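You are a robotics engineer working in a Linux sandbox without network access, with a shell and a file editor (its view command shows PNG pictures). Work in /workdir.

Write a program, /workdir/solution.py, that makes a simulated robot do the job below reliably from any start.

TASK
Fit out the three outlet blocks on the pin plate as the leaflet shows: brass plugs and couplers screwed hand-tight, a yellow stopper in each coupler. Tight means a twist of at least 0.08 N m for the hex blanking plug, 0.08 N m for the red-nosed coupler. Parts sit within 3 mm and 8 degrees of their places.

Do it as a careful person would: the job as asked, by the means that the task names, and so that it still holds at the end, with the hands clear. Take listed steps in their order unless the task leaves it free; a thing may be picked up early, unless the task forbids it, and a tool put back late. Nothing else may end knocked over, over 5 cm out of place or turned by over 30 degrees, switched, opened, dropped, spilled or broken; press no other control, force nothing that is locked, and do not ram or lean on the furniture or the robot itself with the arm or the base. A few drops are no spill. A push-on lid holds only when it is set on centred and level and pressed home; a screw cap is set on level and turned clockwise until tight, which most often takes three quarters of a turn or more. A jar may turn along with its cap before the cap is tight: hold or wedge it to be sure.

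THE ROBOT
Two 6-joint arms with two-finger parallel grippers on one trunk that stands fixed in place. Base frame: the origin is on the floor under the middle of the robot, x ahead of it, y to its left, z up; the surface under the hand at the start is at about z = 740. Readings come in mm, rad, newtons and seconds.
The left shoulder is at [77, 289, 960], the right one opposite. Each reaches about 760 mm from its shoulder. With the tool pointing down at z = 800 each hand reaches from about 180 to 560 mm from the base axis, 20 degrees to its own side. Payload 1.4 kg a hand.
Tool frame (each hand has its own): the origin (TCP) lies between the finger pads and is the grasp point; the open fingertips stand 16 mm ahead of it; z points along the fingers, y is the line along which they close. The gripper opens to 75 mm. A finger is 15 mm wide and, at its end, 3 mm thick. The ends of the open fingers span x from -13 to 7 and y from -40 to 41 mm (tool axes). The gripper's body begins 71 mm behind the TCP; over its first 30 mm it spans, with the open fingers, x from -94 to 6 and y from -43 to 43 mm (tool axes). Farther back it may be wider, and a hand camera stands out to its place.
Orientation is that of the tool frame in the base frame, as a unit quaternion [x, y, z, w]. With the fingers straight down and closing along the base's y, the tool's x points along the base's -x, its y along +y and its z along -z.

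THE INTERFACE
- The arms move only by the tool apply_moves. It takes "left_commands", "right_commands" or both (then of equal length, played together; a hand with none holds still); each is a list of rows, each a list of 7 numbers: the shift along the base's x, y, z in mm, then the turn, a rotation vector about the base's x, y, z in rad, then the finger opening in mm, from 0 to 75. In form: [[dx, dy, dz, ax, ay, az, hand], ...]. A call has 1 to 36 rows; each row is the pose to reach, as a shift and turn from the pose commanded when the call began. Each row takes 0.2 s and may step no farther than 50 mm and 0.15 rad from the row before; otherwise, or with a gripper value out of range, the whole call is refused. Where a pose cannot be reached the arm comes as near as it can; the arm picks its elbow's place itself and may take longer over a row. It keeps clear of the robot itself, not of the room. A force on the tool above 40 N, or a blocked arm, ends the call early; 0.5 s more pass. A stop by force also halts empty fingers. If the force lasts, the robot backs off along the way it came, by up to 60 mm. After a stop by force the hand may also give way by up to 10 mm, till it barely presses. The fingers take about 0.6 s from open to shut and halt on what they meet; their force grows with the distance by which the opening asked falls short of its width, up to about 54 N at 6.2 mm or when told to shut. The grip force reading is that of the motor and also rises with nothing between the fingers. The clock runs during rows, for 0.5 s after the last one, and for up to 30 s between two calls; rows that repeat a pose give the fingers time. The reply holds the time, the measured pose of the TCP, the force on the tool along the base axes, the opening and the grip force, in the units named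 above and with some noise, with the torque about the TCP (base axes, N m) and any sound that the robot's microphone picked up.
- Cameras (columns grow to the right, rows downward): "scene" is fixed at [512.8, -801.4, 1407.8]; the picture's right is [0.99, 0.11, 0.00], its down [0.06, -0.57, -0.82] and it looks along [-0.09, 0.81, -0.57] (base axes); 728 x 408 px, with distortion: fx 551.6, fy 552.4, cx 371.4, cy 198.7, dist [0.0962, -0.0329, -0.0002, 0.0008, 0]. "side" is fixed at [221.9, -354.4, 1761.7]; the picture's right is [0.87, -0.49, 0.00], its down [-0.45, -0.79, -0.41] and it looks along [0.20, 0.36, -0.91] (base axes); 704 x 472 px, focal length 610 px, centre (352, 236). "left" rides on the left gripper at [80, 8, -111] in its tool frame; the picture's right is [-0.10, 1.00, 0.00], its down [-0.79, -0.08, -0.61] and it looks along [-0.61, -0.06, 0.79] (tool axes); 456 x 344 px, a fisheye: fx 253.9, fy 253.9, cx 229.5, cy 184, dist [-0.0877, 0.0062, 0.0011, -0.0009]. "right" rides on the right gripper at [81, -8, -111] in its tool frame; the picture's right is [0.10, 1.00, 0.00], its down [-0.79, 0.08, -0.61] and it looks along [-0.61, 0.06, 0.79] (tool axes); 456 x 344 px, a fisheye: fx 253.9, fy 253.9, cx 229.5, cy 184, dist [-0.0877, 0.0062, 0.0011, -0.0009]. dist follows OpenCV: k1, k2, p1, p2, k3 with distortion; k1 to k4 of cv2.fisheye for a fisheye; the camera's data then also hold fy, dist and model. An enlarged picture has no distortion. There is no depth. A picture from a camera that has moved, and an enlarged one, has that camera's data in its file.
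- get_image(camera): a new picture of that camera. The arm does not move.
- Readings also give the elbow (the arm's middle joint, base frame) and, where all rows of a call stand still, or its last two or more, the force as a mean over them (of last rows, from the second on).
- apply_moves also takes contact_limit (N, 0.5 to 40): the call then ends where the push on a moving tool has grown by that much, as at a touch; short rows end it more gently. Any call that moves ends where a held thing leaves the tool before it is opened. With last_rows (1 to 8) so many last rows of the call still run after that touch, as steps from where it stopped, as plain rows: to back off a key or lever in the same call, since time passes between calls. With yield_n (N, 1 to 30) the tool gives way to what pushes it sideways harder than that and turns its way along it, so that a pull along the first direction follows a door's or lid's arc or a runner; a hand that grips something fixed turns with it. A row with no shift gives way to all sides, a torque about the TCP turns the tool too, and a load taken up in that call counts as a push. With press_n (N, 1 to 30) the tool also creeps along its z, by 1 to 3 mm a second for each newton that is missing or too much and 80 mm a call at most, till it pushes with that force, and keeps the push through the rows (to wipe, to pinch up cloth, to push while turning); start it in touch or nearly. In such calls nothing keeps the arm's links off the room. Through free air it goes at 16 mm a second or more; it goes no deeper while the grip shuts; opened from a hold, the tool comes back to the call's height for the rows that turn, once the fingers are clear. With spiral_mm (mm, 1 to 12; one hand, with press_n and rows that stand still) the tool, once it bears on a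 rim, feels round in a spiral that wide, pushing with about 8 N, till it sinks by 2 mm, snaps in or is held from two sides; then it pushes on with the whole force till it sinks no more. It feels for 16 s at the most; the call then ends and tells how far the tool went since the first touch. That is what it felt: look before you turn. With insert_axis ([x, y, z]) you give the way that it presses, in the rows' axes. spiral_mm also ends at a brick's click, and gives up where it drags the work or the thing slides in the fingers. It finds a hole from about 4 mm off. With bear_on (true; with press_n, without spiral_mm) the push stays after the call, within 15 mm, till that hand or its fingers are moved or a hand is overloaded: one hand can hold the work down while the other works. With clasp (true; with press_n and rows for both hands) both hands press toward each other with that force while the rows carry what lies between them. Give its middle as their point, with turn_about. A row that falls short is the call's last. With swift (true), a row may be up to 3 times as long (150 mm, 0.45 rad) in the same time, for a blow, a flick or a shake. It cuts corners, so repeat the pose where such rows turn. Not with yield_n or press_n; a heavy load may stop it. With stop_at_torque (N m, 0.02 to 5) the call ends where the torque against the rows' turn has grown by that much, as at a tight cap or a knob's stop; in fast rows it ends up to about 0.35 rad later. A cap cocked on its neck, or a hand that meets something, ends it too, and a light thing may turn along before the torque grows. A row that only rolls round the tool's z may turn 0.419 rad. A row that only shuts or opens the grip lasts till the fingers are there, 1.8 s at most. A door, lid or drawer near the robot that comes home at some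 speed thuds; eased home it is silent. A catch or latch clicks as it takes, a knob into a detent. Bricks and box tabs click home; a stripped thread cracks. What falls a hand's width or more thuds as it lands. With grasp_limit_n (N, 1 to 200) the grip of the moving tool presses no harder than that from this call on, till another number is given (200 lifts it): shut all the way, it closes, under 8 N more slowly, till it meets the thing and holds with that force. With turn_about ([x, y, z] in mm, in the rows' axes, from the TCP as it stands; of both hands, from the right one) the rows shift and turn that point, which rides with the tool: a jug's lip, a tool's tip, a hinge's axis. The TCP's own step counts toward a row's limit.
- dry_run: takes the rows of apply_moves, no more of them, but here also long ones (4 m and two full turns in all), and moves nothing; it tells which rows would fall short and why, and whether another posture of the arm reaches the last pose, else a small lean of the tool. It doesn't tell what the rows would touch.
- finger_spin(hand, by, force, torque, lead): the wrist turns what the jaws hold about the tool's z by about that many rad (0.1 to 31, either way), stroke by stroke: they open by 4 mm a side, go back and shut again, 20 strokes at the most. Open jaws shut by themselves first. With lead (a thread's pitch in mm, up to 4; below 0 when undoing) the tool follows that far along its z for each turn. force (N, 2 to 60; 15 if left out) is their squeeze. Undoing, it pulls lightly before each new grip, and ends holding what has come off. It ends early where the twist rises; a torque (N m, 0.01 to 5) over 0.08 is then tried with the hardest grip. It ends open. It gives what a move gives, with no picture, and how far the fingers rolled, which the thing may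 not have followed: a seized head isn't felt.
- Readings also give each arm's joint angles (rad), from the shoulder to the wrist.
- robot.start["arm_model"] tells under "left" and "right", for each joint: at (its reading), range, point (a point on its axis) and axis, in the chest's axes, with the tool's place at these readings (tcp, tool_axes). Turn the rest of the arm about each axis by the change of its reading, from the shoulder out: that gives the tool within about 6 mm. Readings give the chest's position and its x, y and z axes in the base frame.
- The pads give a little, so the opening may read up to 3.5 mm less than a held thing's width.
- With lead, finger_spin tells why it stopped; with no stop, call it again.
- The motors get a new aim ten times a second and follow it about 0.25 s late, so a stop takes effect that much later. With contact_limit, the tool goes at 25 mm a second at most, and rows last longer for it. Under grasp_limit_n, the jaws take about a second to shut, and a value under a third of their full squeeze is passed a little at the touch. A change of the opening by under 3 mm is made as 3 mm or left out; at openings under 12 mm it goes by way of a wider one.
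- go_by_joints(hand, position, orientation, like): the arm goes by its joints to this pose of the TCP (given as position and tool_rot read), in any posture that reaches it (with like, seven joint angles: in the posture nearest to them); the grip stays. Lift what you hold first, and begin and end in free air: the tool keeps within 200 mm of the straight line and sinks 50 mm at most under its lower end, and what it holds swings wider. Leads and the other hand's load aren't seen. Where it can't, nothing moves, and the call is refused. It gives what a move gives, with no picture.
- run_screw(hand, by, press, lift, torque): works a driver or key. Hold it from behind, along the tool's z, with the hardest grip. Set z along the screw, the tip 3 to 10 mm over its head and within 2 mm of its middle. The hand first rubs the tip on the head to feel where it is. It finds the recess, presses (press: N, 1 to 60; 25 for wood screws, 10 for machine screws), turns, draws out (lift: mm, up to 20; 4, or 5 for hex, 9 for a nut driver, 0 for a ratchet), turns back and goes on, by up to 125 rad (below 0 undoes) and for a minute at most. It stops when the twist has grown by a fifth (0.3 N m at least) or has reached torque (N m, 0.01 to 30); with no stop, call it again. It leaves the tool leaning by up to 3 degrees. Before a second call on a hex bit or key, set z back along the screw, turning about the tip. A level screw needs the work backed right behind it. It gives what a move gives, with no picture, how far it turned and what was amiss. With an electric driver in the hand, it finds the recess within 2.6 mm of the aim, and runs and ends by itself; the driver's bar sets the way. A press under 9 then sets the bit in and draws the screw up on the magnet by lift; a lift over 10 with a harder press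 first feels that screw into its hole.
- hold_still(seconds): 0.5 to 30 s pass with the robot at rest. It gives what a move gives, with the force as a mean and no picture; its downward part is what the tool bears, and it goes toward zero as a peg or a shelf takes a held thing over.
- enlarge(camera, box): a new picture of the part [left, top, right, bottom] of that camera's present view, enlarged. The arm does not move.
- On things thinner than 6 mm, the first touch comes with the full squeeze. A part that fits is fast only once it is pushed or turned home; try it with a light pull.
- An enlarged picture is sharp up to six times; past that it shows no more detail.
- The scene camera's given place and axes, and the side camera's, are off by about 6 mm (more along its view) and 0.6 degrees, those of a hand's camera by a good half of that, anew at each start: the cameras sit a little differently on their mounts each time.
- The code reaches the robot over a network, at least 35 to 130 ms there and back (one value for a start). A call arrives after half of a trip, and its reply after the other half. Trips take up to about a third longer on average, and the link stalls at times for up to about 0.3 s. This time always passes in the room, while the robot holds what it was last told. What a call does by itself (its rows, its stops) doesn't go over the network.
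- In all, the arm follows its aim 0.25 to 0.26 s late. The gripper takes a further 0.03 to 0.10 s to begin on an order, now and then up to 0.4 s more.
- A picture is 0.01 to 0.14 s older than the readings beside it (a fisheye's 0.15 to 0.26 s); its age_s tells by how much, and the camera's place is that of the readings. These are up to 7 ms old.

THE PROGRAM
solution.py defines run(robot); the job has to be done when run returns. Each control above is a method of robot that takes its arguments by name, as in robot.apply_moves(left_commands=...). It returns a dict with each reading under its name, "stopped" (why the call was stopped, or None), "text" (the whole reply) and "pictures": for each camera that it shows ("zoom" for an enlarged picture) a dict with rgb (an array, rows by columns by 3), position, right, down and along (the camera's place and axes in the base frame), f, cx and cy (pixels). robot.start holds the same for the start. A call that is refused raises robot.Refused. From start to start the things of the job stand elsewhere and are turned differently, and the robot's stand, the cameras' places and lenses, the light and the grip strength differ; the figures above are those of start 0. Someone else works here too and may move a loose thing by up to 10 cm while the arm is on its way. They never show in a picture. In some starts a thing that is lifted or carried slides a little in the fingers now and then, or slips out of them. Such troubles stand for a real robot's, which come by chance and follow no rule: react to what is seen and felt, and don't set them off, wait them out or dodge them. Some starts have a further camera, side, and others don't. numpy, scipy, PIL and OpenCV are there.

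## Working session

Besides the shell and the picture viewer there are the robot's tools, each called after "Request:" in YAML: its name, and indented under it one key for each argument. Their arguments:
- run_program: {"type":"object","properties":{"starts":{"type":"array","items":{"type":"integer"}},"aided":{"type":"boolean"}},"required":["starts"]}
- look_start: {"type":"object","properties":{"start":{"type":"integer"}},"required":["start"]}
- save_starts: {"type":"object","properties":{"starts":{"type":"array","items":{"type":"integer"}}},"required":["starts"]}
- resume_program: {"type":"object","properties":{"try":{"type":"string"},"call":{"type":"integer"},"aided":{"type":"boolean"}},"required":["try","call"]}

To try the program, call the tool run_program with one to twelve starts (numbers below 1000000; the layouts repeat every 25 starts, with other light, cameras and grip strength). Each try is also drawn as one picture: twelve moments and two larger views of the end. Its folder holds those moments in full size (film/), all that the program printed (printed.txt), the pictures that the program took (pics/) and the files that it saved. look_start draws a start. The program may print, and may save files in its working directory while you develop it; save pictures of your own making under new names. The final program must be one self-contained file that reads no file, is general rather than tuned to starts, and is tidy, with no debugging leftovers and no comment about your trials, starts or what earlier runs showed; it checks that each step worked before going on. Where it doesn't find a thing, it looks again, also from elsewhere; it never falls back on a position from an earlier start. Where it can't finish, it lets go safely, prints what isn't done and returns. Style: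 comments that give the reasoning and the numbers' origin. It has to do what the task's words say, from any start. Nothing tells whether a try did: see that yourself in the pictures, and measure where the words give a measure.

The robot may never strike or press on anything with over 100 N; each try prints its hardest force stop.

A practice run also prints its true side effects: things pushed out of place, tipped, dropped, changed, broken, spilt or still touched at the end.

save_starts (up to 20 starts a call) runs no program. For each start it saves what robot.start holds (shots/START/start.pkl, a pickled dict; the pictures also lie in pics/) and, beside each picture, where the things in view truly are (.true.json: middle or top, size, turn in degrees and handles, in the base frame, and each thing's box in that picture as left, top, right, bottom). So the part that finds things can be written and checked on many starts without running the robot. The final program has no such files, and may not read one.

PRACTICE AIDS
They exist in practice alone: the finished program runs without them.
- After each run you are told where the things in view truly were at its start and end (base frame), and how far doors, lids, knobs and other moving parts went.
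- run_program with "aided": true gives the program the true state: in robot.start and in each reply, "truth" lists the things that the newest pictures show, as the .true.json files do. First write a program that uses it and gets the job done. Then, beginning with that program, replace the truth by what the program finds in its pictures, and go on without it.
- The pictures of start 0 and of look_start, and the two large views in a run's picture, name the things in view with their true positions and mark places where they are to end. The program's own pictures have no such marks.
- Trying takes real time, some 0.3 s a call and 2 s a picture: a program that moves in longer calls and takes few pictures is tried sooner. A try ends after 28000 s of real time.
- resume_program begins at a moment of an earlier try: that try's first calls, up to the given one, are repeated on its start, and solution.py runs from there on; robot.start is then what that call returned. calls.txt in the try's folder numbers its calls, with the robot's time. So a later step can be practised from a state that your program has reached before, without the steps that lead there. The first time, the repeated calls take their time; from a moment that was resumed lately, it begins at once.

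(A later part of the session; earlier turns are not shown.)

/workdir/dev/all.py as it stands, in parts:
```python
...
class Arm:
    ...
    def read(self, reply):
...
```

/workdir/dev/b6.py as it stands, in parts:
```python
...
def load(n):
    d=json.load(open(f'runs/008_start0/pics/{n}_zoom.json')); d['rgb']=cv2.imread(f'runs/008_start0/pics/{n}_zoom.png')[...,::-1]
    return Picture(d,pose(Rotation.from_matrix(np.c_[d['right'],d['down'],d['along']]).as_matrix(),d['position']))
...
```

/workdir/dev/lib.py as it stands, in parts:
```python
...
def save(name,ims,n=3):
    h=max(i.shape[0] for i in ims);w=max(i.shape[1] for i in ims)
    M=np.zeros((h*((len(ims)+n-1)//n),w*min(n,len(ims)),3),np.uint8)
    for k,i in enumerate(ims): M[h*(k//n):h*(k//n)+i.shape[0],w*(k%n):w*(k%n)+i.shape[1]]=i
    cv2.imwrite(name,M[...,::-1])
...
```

```bash
cd /workdir; cat dev/xhelp.py dev/hooks.py dev/build.py dev/e11.py dev/e12.py
```

```text
PICS = []
def snap(A, point, r, tag):
    z = A.enlarged(point, r)
    if z is not None: PICS.append(dict(tag=tag, rgb=z.rgb, f=z.focal[0], cx=z.centre[0] + .5, cy=z.centre[1] + .5, eye=z.eye, tool=A.tool, mount=A.mount, opening=A.opening, hand=A.hand)); pickle.dump(PICS, open('zooms.pkl', 'wb'))
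    return z
def things(A, name):
    r = A.robot.get_image(camera='side' if 'side' in A.robot.start['pictures'] else 'scene')
    return [((np.array(t['centre']) - BOARD0).tolist(), t['yaw'], t['tilt']) for t in r['truth'] if t['name'].startswith(name)]
def setup(robot):
    global BOARD0
    L, R = Arm(robot, 'left'), Arm(robot, 'right')
    BOARD0 = np.array([t for t in robot.start['truth'] if 'board' in t['name']][0]['centre']) * [1, 1, 0]
    for A, B in ((L, R), (R, L)):
        B.swing(inverse(B.side, pose(tool_turn(0), [250, 450 * B.side, 1000])))
        A.swing(inverse(A.side, pose(tool_turn(0), [330, 150 * A.side, 960])))
        log('fingers', A.find_fingers(), A.fit.share, A.mount[:3, 3])
        log('board', A.find_board(), A.fit.count, A.fit.share)
        for p, a in (((-20, 80, 900), (-.7, .2)), ((0, 120, 880), (.5, .3))):
            A.swing(A.joints_for(pose(tool_turn(a[0] * A.side, a[1]), np.array(p) * [1, A.side, 1]))); A.look()
    return L, R
def park(A): A.swing(inverse(A.side, pose(tool_turn(0), [250, 450 * A.side, 1000])))
def inhand(A, shape, held, r=34, tag='held'):
    z = snap(A, apply(A.tool @ held, [0, 0, getattr(shape, 'length', 52) / 2]), r, tag)
    A.masked(z); z.eye = A.mount
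    fit = Fit([z], shape.outline, held, np.diag([2, 2, 2, .04, .04, .1]), (24, 16, 10, 6, 4, 3))
    log('  inhand', fit.count, fit.share, gap(held, fit.pose)[:3], np.degrees(gap(held, fit.pose)[3:]), A.opening)
    return fit.pose
def state(A, held, goal, tag):
    x = gap(goal, A.tool @ held); now = A.tool @ held
    log(' ', tag, (now - goal)[:3, 3], 'tilt', np.degrees(now[:2, 2]), 'yaw %.1f' % np.degrees(heading(now[:3, 0])), 'F', A.force, 'T', A.torque, 'lag', np.degrees(A.aim - A.q), 'w %.1f' % A.opening, A.reply['stopped'] or '', [l for l in A.reply['text'].split('\n') if 'sound' in l or 'heard' in l])
def grab(A, T, opening):
    A.grip = opening
    A.swing(A.joints_for(shifted(T, (0, 0, 70)))); A.look()
    A.line(shifted(T, (0, 0, 25))); A.look(); A.trim(T)
    A.line(T, 8); log('  at grasp', gap(T, A.tool)[:3]); A.trim(T, within=.8)
    A.set_grip(0, 4); at = A.tool; log('  closed', A.opening, A.reply[A.hand + '_gripper_force'], gap(T, at)[:3])
    return at

def checkpoint(name, *arms):
    pickle.dump(([{k: v for k, v in A.__dict__.items() if k not in ('robot', 'reply', 'fit', 'wide')} | {'lens': (A.wide.focal, A.wide.centre, A.wide.warp)} for A in arms], BOARD0), open(name + '.state', 'wb'))
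    log('checkpoint', name, arms[0].robot.hold_still(seconds=.5)['time_s'])
def restore(robot):
    global BOARD0
    import base64
    ds, BOARD0 = pickle.loads(base64.b64decode(STATE)); out = []
    for d in ds:
        A = Arm.__new__(Arm); A.__dict__.update(d); A.robot = robot; A.reply = robot.start
        A.wide = Picture(robot.get_image(camera=A.hand)['pictures'][A.hand], np.eye(4)); out.append(A)
    return out
PAD = np.array([-1., 0, 8])
def grasp_at(point, yaw, lean): return pose(tool_turn(yaw, lean), point) @ pose(p=-PAD)
def wrench(A, point):
    tau = (A.aim - A.q - A.bias) * A.STIFFNESS
    return np.linalg.solve(A.jacobian(A.q, point).T * [.001, .001, .001, 1, 1, 1], tau)
def insert(A, shape, held, G, hover=4, depth=3, force=6):
    goal = G @ inv(held); tip = held[:3, 3]
    A.swing(A.joints_for(shifted(goal, (0, 0, 45)))); A.look(); state(A, held, G, 'above')
    A.line(shifted(goal, (0, 0, hover + 2)), 8); A.look(); A.trim(goal, tip); A.look(); state(A, held, G, 'hover')
    snap(A, G[:3, 3] + 8 * Z, 36, 'hover')
    A.trim(goal, tip); state(A, held, G, 'trim')
    A.press(shifted(goal, (0, 0, -depth)), -force * Z, tip); state(A, held, G, 'pressed')
def turn(A, held, G, by, force):
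    start = A.tool; tip = held[:3, 3]; about = apply(start, tip)
    path = [A.joints_for(turned(start, s * by * Z, about)) for s in np.linspace(0, 1, int(abs(by) / .11) + 2)[1:]]
    A.follow(path, [A.strain(q, -force * Z, point=tip) for q in path], rest=1)
    return heading((A.tool[:3, :3] @ start[:3, :3].T)[:, 0])
def base_dir(A, v): return forward(A.side, A.q)[:3, :3] @ A.tool[:3, :3].T @ np.array(v, float)
def twist(A, point):
    """force and twist that best explain the lags, friction-weighted"""
    J = A.jacobian(A.q, point).T * [.001, .001, .001, 1, 1, 1]
    M = J[:, [0, 1, 2, 5]] / (A.STIFFNESS * A.FRICTION)[:, None]
    return np.linalg.lstsq(M, (A.aim - A.q - A.bias - A.way * A.FRICTION) / A.FRICTION, rcond=None)[0]
def hull(shape):
    return np.concatenate([shape.radius * 1.08 * ring(np.arange(12) * np.pi / 6) + h * Z for h in (-.5, shape.length + .5)])
def measure(A, shape, held, seat, port, tag='m', r=50, doubt=(1, 1, 1, .02, .02, .05)):
    """relative measure of the held part and the block in one zoom"""
    z = snap(A, apply(seat, [port[0] - seat[0, 3], 0, 26]) * .6 + .4 * apply(seat, [0, 0, 26]), r, tag)
    A.masked(z); z.eye = A.mount
    fit = Fit([z], shape.outline, held, np.diag(doubt), (10, 6, 4, 3))
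    z.hide(apply(inv(A.mount) @ fit.pose, hull(shape)))
    before = A.tool
    ok = A.locate([z], lambda e: np.concatenate([moved_edges(seat, BLOCK_SHAPE.outline(apply(inv(seat), e)))]))
    PICS[-1].update(held=fit.pose, tool=A.tool, eye=A.tool @ A.mount); pickle.dump(PICS, open('zooms.pkl', 'wb'))
    log('    see', tag, 'part', fit.count, '%.2f' % fit.share, gap(held, fit.pose)[:3], np.degrees(gap(held, fit.pose)[3:]), 'block', ok, A.fit.count, '%.2f' % A.fit.share, (A.tool - before)[:3, 3])
    return fit.pose
def brief(A, held, G, tag):
    now = A.tool @ held
    log(' ', tag, (now - G)[:3, 3], 'tilt', np.degrees(now[:2, 2]), 'yaw %.1f' % np.degrees(heading(now[:3, 0])), 'lag', np.degrees(A.aim - A.q - A.bias), 'F', A.force, A.reply['stopped'] or '')
def lean_on(A, q, force, tip, rows=3):
    aim = q + A.bias + A.strain(q, force, point=tip)
    A.send(list(np.linspace(A.aim, aim, rows + 1)[1:]) + [aim])
def loosen(A, s=2.5): A.doubt[12:, 12:] += np.diag(np.r_[s, s, s * .5, np.full(3, s * .25 * DEG)] ** 2)
def seek(R, shape, held, G, seat, N=4):
    tip = held[:3, 3]; goal = G @ inv(held)
    R.line(shifted(goal, (0, 0, -1)), 4); brief(R, held, G, 'down')
    lean_on(R, R.joints_for(shifted(goal, (0, 0, -1))), -N * Z, tip); brief(R, held, G, 'press')
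    for attempt in range(6):
        loosen(R); h2 = measure(R, shape, held, seat, G[:3, 3], doubt=(.3, .3, .3, .005, .005, .02)); brief(R, h2, G, 'SEEN')
        now = R.tool @ h2
        if now[2, 3] < G[2, 3] - 2: return True
        way = unit((G - now)[:3, 3] * [1, 1, 0]); q = R.joints_for(shifted(G, -2 * Z) @ inv(h2))
        for f in (.3, .45, .6, .75, .9, 1.2):
            lean_on(R, q, -N * Z + f * N * way, tip); brief(R, h2, G, '  slide %.1f' % f)
            at = (R.tool @ h2 - G)[:3, 3]
            if at[2] < -2 or at @ way > 1.5: break
        lean_on(R, R.q, -N * Z, tip)
def sounds(A): return [l for l in A.reply['text'].split('\n') if 'sound' in l or 'heard' in l or 'hear' in l]
def strokes(R, shape, held, G, seat, name, by=-120 * DEG, N=3):
    tip = held[:3, 3]; S = R.tool; about = apply(S, tip)
    def path(sink): return [R.joints_for(shifted(turned(S, s * by * Z, about), -sink * Z)) for s in np.linspace(0, 1, 17)]
    sink = 0
    for k in range(20):
        P = path(sink)
        ok = R.follow(P[1:], [R.strain(q, -N * Z, point=tip) for q in P[1:]], rest=1, stop_at_torque=.2)
        brief(R, held, G, 'turn %d' % k); log('     ', sounds(R), R.torque, R.opening, R.reply['time_s'], things(R, name) if k % 2 == 0 or not ok else '')
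        if not ok or R.opening < 10: break
        sink += .445 + (k == 0)
        R.follow([P[-1]], rest=0); R.set_grip(36, 1)
        R.follow(path(sink)[-2::-1])
        R.set_grip(0, 1, grasp_limit_n=20)
import pickle, time
LOG = open('log.txt', 'w')
T0 = time.time()
def log(*a):
    np.set_printoptions(precision=2, suppress=True, linewidth=200)
    print(*[f'{x:.2f}' if isinstance(x, float) else x for x in a], file=LOG, flush=True)
def keep(r): return {k: v for k, v in r.items() if k not in ('text', 'truth', 'pictures')}
import sys,glob
parts=sorted(glob.glob('/workdir/dev/src/*.py'))
s=''.join(open(p).read() for p in parts)
import base64
for extra in sys.argv[1:]: s+='\n\n'+(('STATE = %r\n'%base64.b64encode(open(extra,'rb').read())) if extra.endswith('.state') else open(extra).read())
open('/workdir/solution.py','w').write(s)
compile(s,'solution.py','exec')
import os; os.chdir('/tmp'); exec(compile(s,'solution.py','exec'),{'__name__':'x'})
def run(robot):
    L, R = restore(robot); R.lost_aim = False
    R.set_grip(36, 1, grasp_limit_n=200); R.line(shifted(R.tool, 60 * Z)); R.look()
    B = pose(rot(-90 * DEG * Z), (85, -230, BOARD_TOP))
    T = grasp_at((85, -230, BOARD_TOP + 33), 0, .5)
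    at = grab(R, T, 36); held = inv(at) @ B
    R.line(shifted(T, (0, 0, 60))); held = inhand(R, COUPLER_SHAPE, held, 36)
    held = held @ pose(rot(90 * DEG * Z))
    G = pose(rot((40 + 60) * DEG * Z), (70, 0, 789.5))
    goal = G @ inv(held)
    R.swing(R.joints_for(shifted(goal, (0, 0, 45)))); log(R.look() is not None, np.degrees(R.q))
    R.line(shifted(goal, (0, 0, 12)), 8); log(R.look() is not None); loosen(R); held = measure(R, COUPLER_SHAPE, held, SEATS[1], G[:3, 3], r=58); brief(R, held, G, 'hover')
    ok = seek(R, COUPLER_SHAPE, held, G, SEATS[1]); log(ok, things(R, 'red'))
    R.held, R.G = held, G; checkpoint('csunk', L, R)
    if not ok: return
    strokes(R, COUPLER_SHAPE, held, G, SEATS[1], 'red'); R.lost_aim = False
    R.set_grip(36, 1, grasp_limit_n=200); R.line(shifted(R.tool, 60 * Z)); R.look(); snap(R, G[:3, 3] + 20 * Z, 50, 'coupler in')
    B = pose(rot(-90 * DEG * Z), (-85, -230, BOARD_TOP))
    T = grasp_at((-85, -230, BOARD_TOP + 20), 0, .4)
    at = grab(R, T, 36); held = inv(at) @ B
    R.line(shifted(T, (0, 0, 60))); held = inhand(R, STOPPER_SHAPE, held, 24)
    R.held = held = held @ pose(rot(90 * DEG * Z))
    R.G = G = pose(rot(40 * DEG * Z), (70, 0, 832)); goal = G @ inv(held)
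    R.line(shifted(T, (0, 0, 130))); R.swing(R.joints_for(shifted(goal, (0, 0, 45)))); R.look(); log(np.degrees(R.q))
    R.line(shifted(goal, (0, 0, 12)), 8); R.look(); snap(R, G[:3, 3] - 10 * Z, 60, 'stopper'); snap(R, G[:3, 3], 24, 'stopper')
    checkpoint('stopper', L, R)
def vantage(A, point, distance):
    yaw, lean = (a.ravel() for a in np.meshgrid(np.arange(-80, 81, 10) * DEG, np.arange(-.3, .7, .05)))
    R = tool_turn(yaw, lean); sight = np.array([-.26, 0, .966])
    T = pose(R, point - R @ (A.mount[:3, 3] + distance * sight))
    q = A.joints_for(T)
    cost = np.abs(lean - .05) + .4 * np.abs(yaw) + 8 * np.maximum(.25 - joint_room(q), 0)
    return q[cost.argmin()], cost.min()
def rec(A, P, tag, **kw):
    PICS.append(dict(tag=tag, rgb=P.rgb, f=P.focal[0], fy=P.focal[1], cx=P.centre[0] + .5, cy=P.centre[1] + .5, eye=P.eye, tool=A.tool, mount=A.mount, opening=A.opening, hand=A.hand, **kw))
    if P.warp is not None: PICS[-1].update(model='fisheye', dist=list(P.warp[3::-1]))
def run(robot):
    global BOARD0
    L, R = Arm(robot, 'left'), Arm(robot, 'right')
    TR = {}
    def note(r):
        for t in r.get('truth', []): TR[t['name'], tuple(np.round(np.array(t['centre']) / 8))] = t
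    note(robot.start)
    BOARD0 = np.array([t for t in robot.start['truth'] if 'board' in t['name']][0]['centre']) * [1, 1, 0]
    tiles = [np.array([x, y, 750.]) for y in (-310, -155, 0, 155, 310) for x in (-150, 0, 150)]
    for A, B in ((L, R), (R, L)):
        park(B)
        A.swing(inverse(A.side, pose(tool_turn(0), [330, 150 * A.side, 960])))
        log('fingers', A.find_fingers(), A.fit.share, A.mount[:3, 3])
        ok = A.find_board(); log('board', ok, A.fit.count, A.fit.share)
        if not ok: continue
        todo = [t for t in tiles if (t[1] + BOARD0[1] > 0) == (A.side > 0)]
        todo.sort(key=lambda t: (t[0], abs(t[1] + BOARD0[1] - 190 * A.side)))
        zoomed = set()
        while todo:
            q, cost = vantage(A, todo[0], 270); A.swing(q)
            W = A.masked(A.picture()); before = A.tool; ok = A.locate([W]); log('look', todo[0], cost, ok, A.fit.count, A.fit.share, (A.tool - before)[:3, 3], np.degrees(A.q)); rec(A, W, 'wide', ok=ok)
            left = []
            for i, t in enumerate(todo):
                pts = t + np.array([[x, y, 0] for x in (-75, 0, 75) for y in (-78, 0, 78)])
                seen = W.sees(W.project(pts)).mean()
                if i == 0 or (seen > .85 and np.linalg.norm(t - W.eye[:3, 3]) < 400):
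                    z = A.enlarged(t, 105); log('   tile', t, seen)
                    if z is not None: rec(A, z, 'tile', at=t, ok=ok)
                    for k, th in TR.items():
                        c = np.array(th['centre']) - BOARD0
                        if k not in zoomed and np.abs(c - t)[:2].max() < 78 and th['size'][0] < 110 and W.sees(W.project(c)):
                            z = A.enlarged(c, 60 if 'block' in th['name'] else 36); zoomed.add(k)
                            if z is not None: rec(A, z, 'thing', thing=th, at=c, ok=ok)
                else: left.append(t)
            todo = left
    pickle.dump(dict(pics=PICS, board=BOARD0, truth=list(TR.values())), open('survey.pkl', 'wb'))
```

```bash
cd /workdir; cat dev/lib.py dev/ba.py dev/lathe.py dev/zv.py dev/mont.py dev/tab.py; ls runs; ls runs/022_start25; cat runs/022_start25/log.txt | head -40; nproc; free -m
```

```text
import glob,pickle,json,sys
exec(compile(''.join(open(p).read() for p in sorted(glob.glob('/workdir/dev/src/*.py'))),'/workdir/dev/all.py','exec'))
open('/workdir/dev/all.py','w').write(''.join(open(p).read() for p in sorted(glob.glob('/workdir/dev/src/*.py'))))
np.set_printoptions(precision=2,suppress=True,linewidth=190)
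def truth(s):
    T={}
    for f in glob.glob(f'/workdir/shots/{s}/pics/*.true.json'):
        for t in json.load(open(f))['things']: T[(t['name'],tuple(t['centre']))]=t
    return list(T.values())
def board_of(s): return np.array([t['centre'] for t in truth(s) if 'board' in t['name']][0])*[1,1,0]
class Still:
    class Refused(Exception): pass
    def __init__(s,n): s.start=pickle.load(open(f'/workdir/shots/{n}/start.pkl','rb'))
    def get_image(s,camera): return s.start
def save(name,ims,n=3):
    h=max(i.shape[0] for i in ims);w=max(i.shape[1] for i in ims)
    M=np.zeros((h*((len(ims)+n-1)//n),w*min(n,len(ims)),3),np.uint8)
    for k,i in enumerate(ims): M[h*(k//n):h*(k//n)+i.shape[0],w*(k%n):w*(k%n)+i.shape[1]]=i
    cv2.imwrite(name,M[...,::-1])
def dots(im,uv,c=(255,0,0),r=0):
    for u in np.atleast_2d(uv):
        if np.isfinite(u).all() and np.abs(u).max()<5000: cv2.circle(im,(int(round(u[0])),int(round(u[1]))),r,c,-1)
    return im
from scipy.optimize import least_squares
def bundle(views, rows_of, theta, free, names, rounds=(6,4,3,3), sig=.4, prior=None):
    """views: list of [picture, pose]; rows_of(theta, eye, key)->rows with the same count for all theta"""
    theta=np.array(theta,float); free=np.array(free)
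    for reach in rounds:
        M=[]
        for P,T in views:
            seen=inv(P.eye)@T; eye=inv(seen)[:3,3]; rows=rows_of(theta,eye)
            px,n=across(P,moved_edges(seen,rows)); ok,off=find_edges(P,px,n,rows[:,9:],reach); ok&=P.sees(px)
            M.append((P,seen,eye,ok,(px+off[:,None]*n)[ok],n[ok]))
        def one(m,th,x):
            P,seen,eye,ok,tg,n=m
            return ((P.pixels(apply(seen@step(x),rows_of(th,eye)[ok,:3]))-tg)*n).sum(1)
        X_=np.zeros((len(M),6)); 
        for it in range(4):
            H=np.eye(len(free))*1e-1; g=np.zeros(len(free)); keep=[]; allr=[]
            for m,x in zip(M,X_):
                def f(v):
                    th=theta.copy(); th[free]+=v[6:]; return one(m,th,x+v[:6])
                r,J=slopes(f,np.zeros(6+len(free)),np.r_[1e-3,1e-3,1e-3,1e-5,1e-5,1e-5,np.full(len(free),1e-3)])
                s=max(sig,(reach-2)/3); w=1/(1+(r/s)**2)**2/s**2; A=J.T@(J*w[:,None]); b=J.T@(w*r); A[:6,:6]+=np.diag([.01]*3+[100]*3)
                Ai=np.linalg.inv(A[:6,:6]); H+=A[6:,6:]-A[6:,:6]@Ai@A[:6,6:]; g+=b[6:]-A[6:,:6]@Ai@b[:6]; keep.append((Ai,A[:6,6:],b[:6])); allr.append(r)
            d=-np.linalg.solve(H,g); theta[free]+=d
            for x,(Ai,B,b) in zip(X_,keep): x-=Ai@(b+B@d)
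        for v,x in zip(views,X_): v[1]=v[1]@step(x)
    sd=np.sqrt(np.diag(np.linalg.inv(H))); r=np.concatenate(allr)
    print('inliers',(np.abs(r)<1).mean().round(2),'med',np.median(np.abs(r)).round(2),' '.join(f'{names[i]}={theta[i]:.2f}({s:.2f})' for i,s in zip(free,sd)))
    return theta
def masked(d):
    P=Picture(d,d['eye'])
    for body in (BODY, finger_points(d['opening'], 1, 1), finger_points(d['opening'], -1, 1)): P.hide(apply(inv(d['mount']), with_midpoints(body)))
    return P
def overlay(P,rows,T,k=1.5):
    im=cv2.resize(P.rgb,None,fx=k,fy=k,interpolation=cv2.INTER_CUBIC)
    return dots(im,(P.project(apply(T,rows[:,:3]))+.5)*k-.5,(0,255,255),1 if k>1.9 else 0)[::-1,::-1]
# bundle adjustment of a Turned shape: make(theta)->Turned
def lathe_rows(make):
    cache={}; picks={}
    def get(th):
        k=tuple(np.round(th,6))
        if k not in cache: cache[k]=make(th)
        return cache[k]
    def rows_of(th,eye,base=[None]):
        key=tuple(np.round(eye,4))
        S=get(th)
        if key not in picks:
            rows=S.outline(eye); d={tuple(p):i for i,p in enumerate(np.c_[S.mesh[0],S.mesh[1]])}
            picks[key]=(rows,np.array([d[tuple(r[:6])] for r in rows]),S)
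        rows,idx,S0=picks[key]
        if S.mesh.shape!=S0.mesh.shape: raise RuntimeError('topology')
        rows=rows.copy(); rows[:,:3]=S.mesh[0][idx]; return rows
    return rows_of
exec(open('/workdir/dev/lib.py').read())
Zs=pickle.load(open(f'runs/{sys.argv[1]}/zooms.pkl','rb'))
sel=eval(sys.argv[2]) if len(sys.argv)>2 else range(len(Zs))
print([(i,Zs[i]['tag']) for i in sel])
save('/tmp/m.png',[Zs[i]['rgb'][::-1,::-1] for i in sel],4)
import sys
from PIL import Image
out=sys.argv[1]; n=int(sys.argv[2]); sc=float(sys.argv[3]); fs=sys.argv[4:]
ims=[Image.open(f).convert('RGB') for f in fs]
ims=[i.resize((int(i.width*sc),int(i.height*sc)),Image.LANCZOS) for i in ims]
w=max(i.width for i in ims);h=max(i.height for i in ims)
M=Image.new('RGB',(w*n,h*((len(ims)+n-1)//n)))
for k,i in enumerate(ims): M.paste(i,(w*(k%n),h*(k//n)))
M.save(out)
import json,glob,pickle,sys
for s in range(25):
    T={}
    for f in glob.glob(f'shots/{s}/pics/*.true.json'):
        for t in json.load(open(f))['things']:
            T[(t['name'],tuple(t['centre']))]=t
    d=pickle.load(open(f'shots/{s}/start.pkl','rb'))
    print('==',s,list(d['pictures']),d['pictures']['scene']['position'],d['left_position'],d['right_position'],d['chest position'])
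    by={}
    for k in sorted(T):
        t=T[k]; by.setdefault(t['name'],[]).append('(%d,%d,%d y%d t%d)'%(*t['centre'],t['yaw'],t['tilt']))
    for n,v in by.items(): print('   ',n[:12],' '.join(v))
002_start1
004_start0
005_start0
006_start0
006_start8
007_start0
008_start0
009_start0
010_start0
011_start0
012_start0
013_start0
014_start0
015_start0
016_start0
017_start0
018_start0
019_start0
020_start0
021_start0
022_start25
022_start27
022_start30
022_start32
022_start35
022_start38
022_start41
022_start42
022_start43
022_start47
calls.txt
film
film.png
log.txt
pics
printed.txt
solution.py
survey.pkl
fingers True 0.64 [  82.23    7.17 -115.2 ]
board True 498 0.80
look [-150.  155.  750.] 0.00 True 292 0.58 [-3.14  3.02  0.92] [ 25.46  -1.06 124.94  53.64  89.23  22.84]
   tile [-150.  155.  750.] 1.00
   tile [-150.    0.  750.] 1.00
   tile [-150.  310.  750.] 0.89
look [  0. 155. 750.] 0.00 True 358 0.76 [ 3.83 -4.16 -0.56] [17.01 29.5  86.82 61.73 89.   14.16]
   tile [  0. 155. 750.] 1.00
   tile [  0.   0. 750.] 1.00
   tile [  0. 310. 750.] 0.89
look [150. 155. 750.] 0.15 True 143 0.89 [-3.29 -1.26 -0.45] [13.16 51.71 48.6  69.04 90.69 10.33]
   tile [150. 155. 750.] 1.00
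   tile [150.   0. 750.] 1.00
   tile [150. 310. 750.] 0.89
fingers True 0.84 [  80.16   -9.52 -103.4 ]
board True 562 0.91
look [-150. -155.  750.] 0.00 True 367 0.75 [-4.07 -3.12  0.78] [ 36.84   8.17 112.61  61.94  90.45  34.44]
   tile [-150. -155.  750.] 1.00
   tile [-150. -310.  750.] 0.89
look [   0. -155.  750.] 0.05 True 475 0.90 [-1.06  2.26 -1.62] [26.34 33.91 77.58 69.2  90.94 23.48]
   tile [   0. -155.  750.] 1.00
   tile [   0. -310.  750.] 0.89
look [ 150. -155.  750.] 0.25 True 191 0.92 [ 5.52 -2.28 -0.9 ] [21.73 52.49 45.99 71.17 94.8  18.65]
   tile [ 150. -155.  750.] 1.00
   tile [ 150. -310.  750.] 0.89
2
               total        used        free      shared  buff/cache   available
Mem:            3984         358        3243          13         607        3625
Swap:              0           0           0
```

```bash
cd /workdir; python3 dev/tab.py 2>/dev/null | head -150; ls shots | head -50
```

```text
== 0 ['scene', 'right', 'left', 'side'] [ 512.8 -801.4 1407.8] [316.0, 104.5, 970.8] [251.8, -471.0, 1013.7] [-0.0, -0.1, 960.0]
    hex blanking (395,-250,763 y-90 t0) (532,-111,763 y153 t0) (544,-7,763 y80 t0)
    outlet block (730,12,873 y-83 t0)
    outlet parts (395,35,749 y-90 t0)
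    pin plate (437,35,762 y-90 t0)
    red-nosed co (480,-195,777 y-90 t0) (527,-251,762 y-11 t91) (551,-169,760 y86 t118)
    twin-port ou (267,216,765 y33 t0) (468,235,765 y0 t0) (468,322,765 y0 t0)
    yellow dust  (225,-190,749 y-95 t0) (310,-250,761 y-90 t0) (310,-195,761 y-90 t0)
== 1 ['scene', 'right', 'left', 'side'] [ 776.4 -282.1 1554.7] [296.0, 153.5, 970.4] [315.9, -110.0, 970.8] [0.2, 0.1, 960.1]
    hex blanking (270,-133,763 y-83 t0) (395,-95,763 y-90 t0) (578,-32,751 y86 t0)
    outlet parts (395,135,749 y-90 t0)
    pin plate (437,135,762 y-90 t0)
    red-nosed co (481,-211,756 y166 t69) (530,-142,761 y157 t89) (543,25,762 y35 t90)
    twin-port ou (276,186,765 y60 t0) (468,335,765 y0 t0) (468,422,765 y0 t0)
    yellow dust  (291,54,761 y41 t0) (310,-150,761 y-90 t0) (310,-95,761 y-90 t0)
== 2 ['scene', 'right', 'left', 'side'] [ 191.6 -478.8 1567.2] [342.7, 195.6, 969.9] [266.9, -70.4, 1012.6] [-0.1, -0.1, 960.0]
    hex blanking (274,51,763 y-149 t0) (525,-58,763 y106 t0) (565,-2,749 y-172 t90)
    outlet block (732,89,873 y-88 t0)
    outlet parts (395,85,749 y-90 t0)
    pin plate (437,85,762 y-90 t0)
    red-nosed co (479,-146,777 y73 t0) (514,-237,761 y-80 t89) (578,79,750 y79 t91)
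    twin-port ou (261,141,765 y-166 t0) (468,285,765 y0 t0) (468,372,765 y0 t0)
    yellow dust  (300,-58,761 y-165 t0) (310,-200,761 y-90 t0) (320,20,761 y159 t0)
== 3 ['scene', 'right', 'left', 'side'] [ 650.9 -588.9 1503.9] [272.1, 32.0, 970.8] [289.1, -267.2, 1033.2] [-0.0, 0.0, 960.0]
    hex blanking (395,-350,763 y-90 t0) (396,-239,763 y113 t0) (543,-127,763 y-178 t0)
    outlet parts (395,-65,749 y-90 t0)
    pin plate (437,-65,762 y-90 t0)
    red-nosed co (233,-351,757 y-131 t109) (531,-197,762 y-28 t91) (573,-268,749 y-128 t89)
    twin-port ou (289,244,765 y-146 t0) (468,135,765 y0 t0) (468,222,765 y0 t0)
    yellow dust  (228,-297,749 y27 t0) (255,-239,761 y-118 t0) (310,-350,761 y-90 t0)
== 4 ['scene', 'right', 'left', 'side'] [ 321.1 -837.2 1375.7] [260.3, 85.2, 996.7] [340.6, -197.1, 969.5] [-0.1, -0.1, 960.0]
    hex blanking (445,-295,763 y-90 t0) (518,-386,763 y27 t0) (570,-104,763 y28 t0)
    outlet parts (445,-65,749 y-90 t0)
    pin plate (487,-65,762 y-90 t0)
    red-nosed co (583,-325,762 y162 t91) (607,-388,758 y110 t111) (608,-192,757 y107 t110)
    twin-port ou (353,126,765 y-94 t0) (518,135,765 y0 t0) (518,222,765 y0 t0)
    yellow dust  (285,-249,749 y-79 t0) (348,-165,761 y139 t0) (360,-350,761 y-90 t0)
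== 5 ['scene', 'right', 'left', 'side'] [ 220.8  725.4 1453.1] [274.0, 187.6, 1015.8] [286.1, -429.4, 968.0] [0.1, 0.2, 959.9]
    hex blanking (445,-40,763 y-90 t0) (626,-171,749 y-97 t90) (627,69,751 y33 t0)
    outlet parts (445,135,749 y-90 t0)
    pin plate (487,135,762 y-90 t0)
    red-nosed co (311,-105,762 y23 t91) (593,28,762 y25 t90) (618,-102,750 y-151 t91)
    twin-port ou (315,278,765 y21 t0) (518,335,765 y0 t0) (518,422,765 y0 t0)
    yellow dust  (355,-2,761 y-103 t0) (360,-150,761 y-90 t0) (404,76,761 y108 t0)
== 6 ['scene', 'right', 'left', 'side'] [ 335.4 -617.7 1579.8] [287.5, 170.5, 1004.9] [285.3, -429.6, 968.0] [0.0, -0.1, 959.9]
    hex blanking (265,48,749 y-84 t90) (570,-5,763 y92 t0) (609,-20,751 y80 t0)
    outlet parts (445,85,749 y-90 t0)
    pin plate (487,85,762 y-90 t0)
    red-nosed co (553,-241,762 y89 t91) (582,46,762 y-155 t91) (591,-98,762 y60 t90)
    twin-port ou (392,353,765 y15 t0) (518,285,765 y0 t0) (518,372,765 y0 t0)
    yellow dust  (343,-34,761 y98 t0) (360,-200,761 y-90 t0) (384,-7,761 y-170 t0)
== 7 ['scene', 'right', 'left', 'side'] [ 664.2 -782.9 1348. ] [317.6, 103.8, 970.7] [240.1, -487.9, 1008.3] [-0.0, -0.2, 959.8]
    hex blanking (539,-240,763 y-138 t0) (543,-311,763 y-150 t0) (587,-196,751 y108 t180)
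    outlet parts (395,-15,749 y-90 t0)
    pin plate (437,-15,762 y-90 t0)
    red-nosed co (480,-300,777 y-90 t0) (551,-138,760 y94 t118) (575,-26,750 y114 t91)
    twin-port ou (303,281,765 y86 t0) (468,185,765 y0 t0) (468,272,765 y0 t0)
    yellow dust  (264,-204,761 y162 t0) (265,-135,761 y-1 t0) (310,-300,761 y-90 t0)
== 8 ['scene', 'right', 'left', 'side'] [  287.6 -1018.4  1525.6] [312.5, 242.7, 969.6] [267.1, -50.5, 971.0] [0.1, -0.2, 959.9]
    hex blanking (345,-200,763 y-90 t0) (345,-90,763 y-90 t0) (489,-121,763 y37 t0)
    outlet block (682,49,873 y-96 t0)
    outlet parts (345,85,749 y-90 t0)
    pin plate (387,85,762 y-90 t0)
    red-nosed co (446,-281,749 y94 t89) (482,73,762 y-167 t91) (523,91,750 y31 t91)
    twin-port ou (205,289,765 y171 t0) (418,285,765 y0 t0) (418,372,765 y0 t0)
    yellow dust  (215,9,761 y163 t0) (216,-40,761 y-75 t0) (260,-200,761 y-90 t0)
== 9 ['scene', 'right', 'left', 'side'] [ 556.1 -583.1 1634.3] [316.5, 103.1, 970.5] [248.7, -479.6, 968.9] [-0.2, 0.0, 960.1]
    hex blanking (445,-195,763 y-90 t0) (529,-307,751 y-63 t0) (611,-146,751 y-174 t0)
    outlet parts (445,35,749 y-90 t0)
    pin plate (487,35,762 y-90 t0)
    red-nosed co (574,-201,762 y179 t91) (609,-298,756 y-104 t68) (627,-35,750 y38 t90)
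    twin-port ou (336,49,765 y99 t0) (518,235,765 y0 t0) (518,322,765 y0 t0)
    yellow dust  (307,-130,761 y141 t0) (314,-186,761 y-81 t0) (360,-250,761 y-90 t0)
== 10 ['scene', 'right', 'left', 'side'] [ 587.7 -605.9 1559.5] [366.9, 224.1, 970.2] [289.4, -417.9, 967.6] [-0.0, 0.1, 960.1]
    hex blanking (255,-142,751 y167 t180) (568,-17,763 y83 t0) (613,-56,751 y-127 t0)
    outlet block (766,102,873 y-87 t0)
    outlet parts (445,135,749 y-90 t0)
    pin plate (487,135,762 y-90 t0)
    red-nosed co (627,-140,749 y46 t89) (630,37,749 y170 t89) (631,88,749 y-156 t89)
    twin-port ou (318,295,765 y116 t0) (518,335,765 y0 t0) (518,422,765 y0 t0)
    yellow dust  (334,2,761 y-55 t0) (360,-150,761 y-90 t0) (364,42,761 y-130 t0)
== 11 ['scene', 'right', 'left', 'side'] [ 804.6 -857.4 1601.9] [345.9, 187.5, 970.0] [311.8, -117.3, 970.6] [-0.0, 0.0, 959.9]
    hex blanking (282,-168,751 y90 t0) (445,-145,763 y-90 t0) (575,-22,763 y166 t0)
    outlet parts (445,85,749 y-90 t0)
    pin plate (487,85,762 y-90 t0)
    red-nosed co (579,-84,762 y-5 t91) (611,-214,750 y-8 t90) (625,-75,750 y-66 t91)
    twin-port ou (324,385,765 y90 t0) (518,285,765 y0 t0) (518,372,765 y0 t0)
    yellow dust  (276,-122,749 y-125 t0) (354,-17,761 y71 t0) (360,-200,761 y-90 t0)
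== 12 ['scene', 'right', 'left', 'side'] [ 159.2 -583.  1654.9] [270.8, 40.6, 970.8] [304.8, -301.4, 969.4] [0.1, 0.1, 960.1]
    hex blanking (495,-410,751 y-33 t0) (523,-204,763 y102 t0) (555,-260,752 y-106 t5)
    outlet parts (395,-65,749 y-90 t0)
    pin plate (437,-65,762 y-90 t0)
    red-nosed co (544,-409,756 y-176 t67) (557,-307,757 y49 t109) (572,-210,750 y148 t91)
    twin-port ou (345,197,765 y173 t0) (468,135,765 y0 t0) (468,222,765 y0 t0)
    yellow dust  (250,-239,761 y119 t0) (277,-176,761 y20 t0) (310,-350,761 y-90 t0)
== 13 ['scene', 'right', 'left', 'side'] [ 264.3  788.2 1415.5] [307.3, 126.9, 997.2] [313.6, -111.2, 969.9] [-0.0, 0.1, 960.0]
    hex blanking (208,-233,751 y122 t180) (541,60,763 y171 t0) (575,-158,751 y162 t0)
    outlet parts (395,85,749 y-90 t0)
    pin plate (437,85,762 y-90 t0)
    red-nosed co (477,-279,749 y88 t89) (533,-156,762 y169 t91) (572,-68,749 y-123 t89)
    twin-port ou (261,388,765 y36 t0) (468,285,765 y0 t0) (468,372,765 y0 t0)
    yellow dust  (267,-139,761 y140 t0) (310,-200,761 y-90 t0) (339,-26,761 y-134 t0)
== 14 ['scene', 'right', 'left', 'side'] [  60.3  701.2 1394. ] [307.5, 125.9, 970.5] [272.3, -450.5, 968.4] [0.1, -0.0, 960.0]
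    hex blanking (283,-194,751 y-38 t0) (572,31,763 y30 t0) (607,-64,751 y-112 t0)
    outlet parts (445,85,749 y-90 t0)
    pin plate (487,85,762 y-90 t0)
    red-nosed co (444,-201,777 y-113 t0) (580,-126,762 y-19 t91) (624,-154,750 y-143 t90)
    twin-port ou (327,31,765 y103 t0) (518,285,765 y0 t0) (518,372,765 y0 t0)
    yellow dust  (297,-120,761 y-81 t0) (360,-200,761 y-90 t0) (401,7,761 y36 t0)
== 15 ['scene', 'right', 'left', 'side'] [ 603.6 -662.7 1453.2] [265.2, 68.3, 970.2] [340.8, -198.9, 970.1] [0.1, -0.1, 960.1]
    hex blanking (395,-195,763 y-90 t0) (462,-288,763 y-87 t0) (571,-77,751 y176 t0)
    outlet parts (395,35,749 y-90 t0)
    pin plate (437,35,762 y-90 t0)
    red-nosed co (553,-312,749 y-67 t89) (570,-4,750 y140 t91) (576,-219,750 y-116 t91)
    twin-port ou (306,222,765 y109 t0) (468,235,765 y0 t0) (468,322,765 y0 t0)
    yellow dust  (271,-101,761 y146 t0) (310,-250,761 y-90 t0) (310,-195,761 y-90 t0)
== 16 ['scene', 'right', 'left', 'side'] [ 604.   576.9 1401. ] [269.5, 47.6, 970.4] [328.2, -218.3, 997.3] [0.1, 0.0, 960.0]
    hex blanking (181,-352,749 y96 t90) (345,-245,763 y-90 t0) (512,-144,751 y123 t0)
    outlet block (672,-36,873 y-90 t0)
    outlet parts (345,-15,749 y-90 t0)
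    pin plate (387,-15,762 y-90 t0)
    red-nosed co (430,-300,777 y-90 t0) (482,-274,762 y-19 t91) (525,-62,749 y16 t89)
    twin-port ou (190,152,764 y104 t19) (418,185,765 y0 t0) (418,272,765 y0 t0)
    yellow dust  (175,-199,749 y101 t0) (260,-300,761 y-90 t0) (266,-82,761 y30 t0)
== 17 ['scene', 'right', 'left', 'side'] [ 725.3 -519.1 1479.7] [270.4, 42.7, 970.2] [314.4, -236.9, 1006.4] [0.0, 0.1, 960.0]
    hex blanking (271,-82,763 y-118 t0) (556,-126,751 y3 t0) (580,-248,751 y70 t0)
    outlet block (710,-119,873 y-91 t0)
    outlet parts (395,-65,749 y-90 t0)
    pin plate (437,-65,762 y-90 t0)
    red-nosed co (204,-296,749 y154 t89) (519,-176,762 y-126 t91) (534,-259,761 y145 t89)
    twin-port ou (254,89,765 y0 t0) (468,135,765 y0 t0) (468,222,765 y0 t0)
    yellow dust  (212,-156,749 y87 t90) (310,-350,761 y-90 t0) (317,-173,761 y-3 t0)
== 18 ['scene', 'right', 'left', 'side'] [ 137.3 -580.3 1477.4] [276.5, 187.6, 1011.5] [257.8, -88.8, 1010.3] [0.0, 0.1, 959.8]
    hex blanking (445,-90,763 y-90 t0) (558,-265,749 y-3 t90) (570,-122,763 y-76 t0)
    outlet parts (445,85,749 y-90 t0)
    pin plate (487,85,762 y-90 t0)
    red-nosed co (573,73,762 y-118 t91) (605,-201,758 y79 t113) (630,16,750 y-56 t91)
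    twin-port ou (302,304,765 y-149 t0) (518,285,765 y0 t0) (518,372,765 y0 t0)
    yellow dust  (257,-120,749 y-91 t90) (338,-1,761 y-63 t0) (360,-200,761 y-90 t0)
== 19 ['scene', 'right', 'left', 'side'] [ 399.2 -583.3 1543.5] [294.9, 156.1, 969.7] [311.2, -112.5, 969.5] [-0.0, -0.0, 959.8]
    hex blanking (450,-305,751 y147 t0) (520,-32,751 y52 t0) (525,-193,751 y-77 t0)
    outlet block (664,-9,873 y-94 t0)
    outlet parts (345,35,749 y-90 t0)
    pin plate (387,35,762 y-90 t0)
    red-nosed co (182,-261,757 y-53 t107) (471,-76,762 y-62 t91) (476,-129,761 y165 t89)
    twin-port ou (216,49,765 y-2 t0) (418,235,765 y0 t0) (418,322,765 y0 t0)
    yellow dust  (209,-41,761 y-149 t0) (211,-195,761 y180 t0) (260,-250,761 y-90 t0)
== 20 ['scene', 'right', 'left', 'side'] [-109.7 -943.  1522.8] [297.7, 152.4, 969.9] [319.0, -100.7, 970.1] [0.0, 0.2, 959.9]
    hex blanking (275,-284,763 y9 t0) (505,-133,751 y-116 t0) (529,-69,751 y139 t0)
    outlet block (685,26,873 y-90 t0)
0
1
10
11
12
13
14
15
16
17
18
19
2
20
21
22
23
24
3
4
5
6
7
8
9
```

View /workdir/start0/pics/000_side.png

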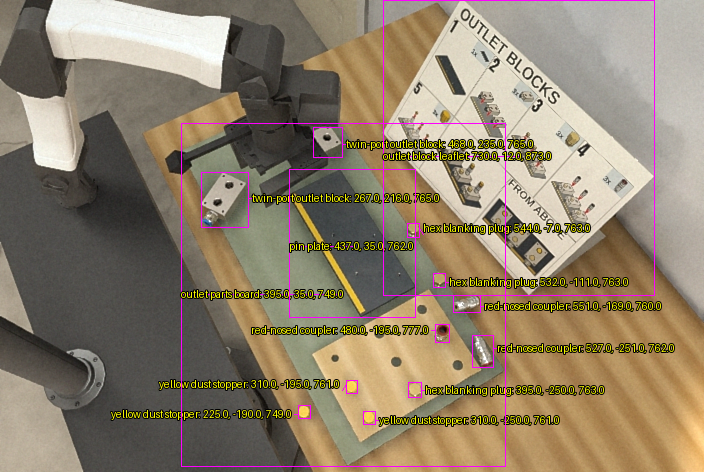

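```bash
cd /workdir; cat > /tmp/v.py <<'E'
exec(open('/workdir/dev/lib.py').read())
Zs=pickle.load(open('runs/020_start0/zooms.pkl','rb')); Z2=pickle.load(open('runs/021_start0/zooms.pkl','rb'))
save('/tmp/m.png',[z['rgb'][::-1,::-1] for z in Zs[10:13]+Z2[5:8]],3)
E
python3 /tmp/v.py
```

```text
(no output)
```

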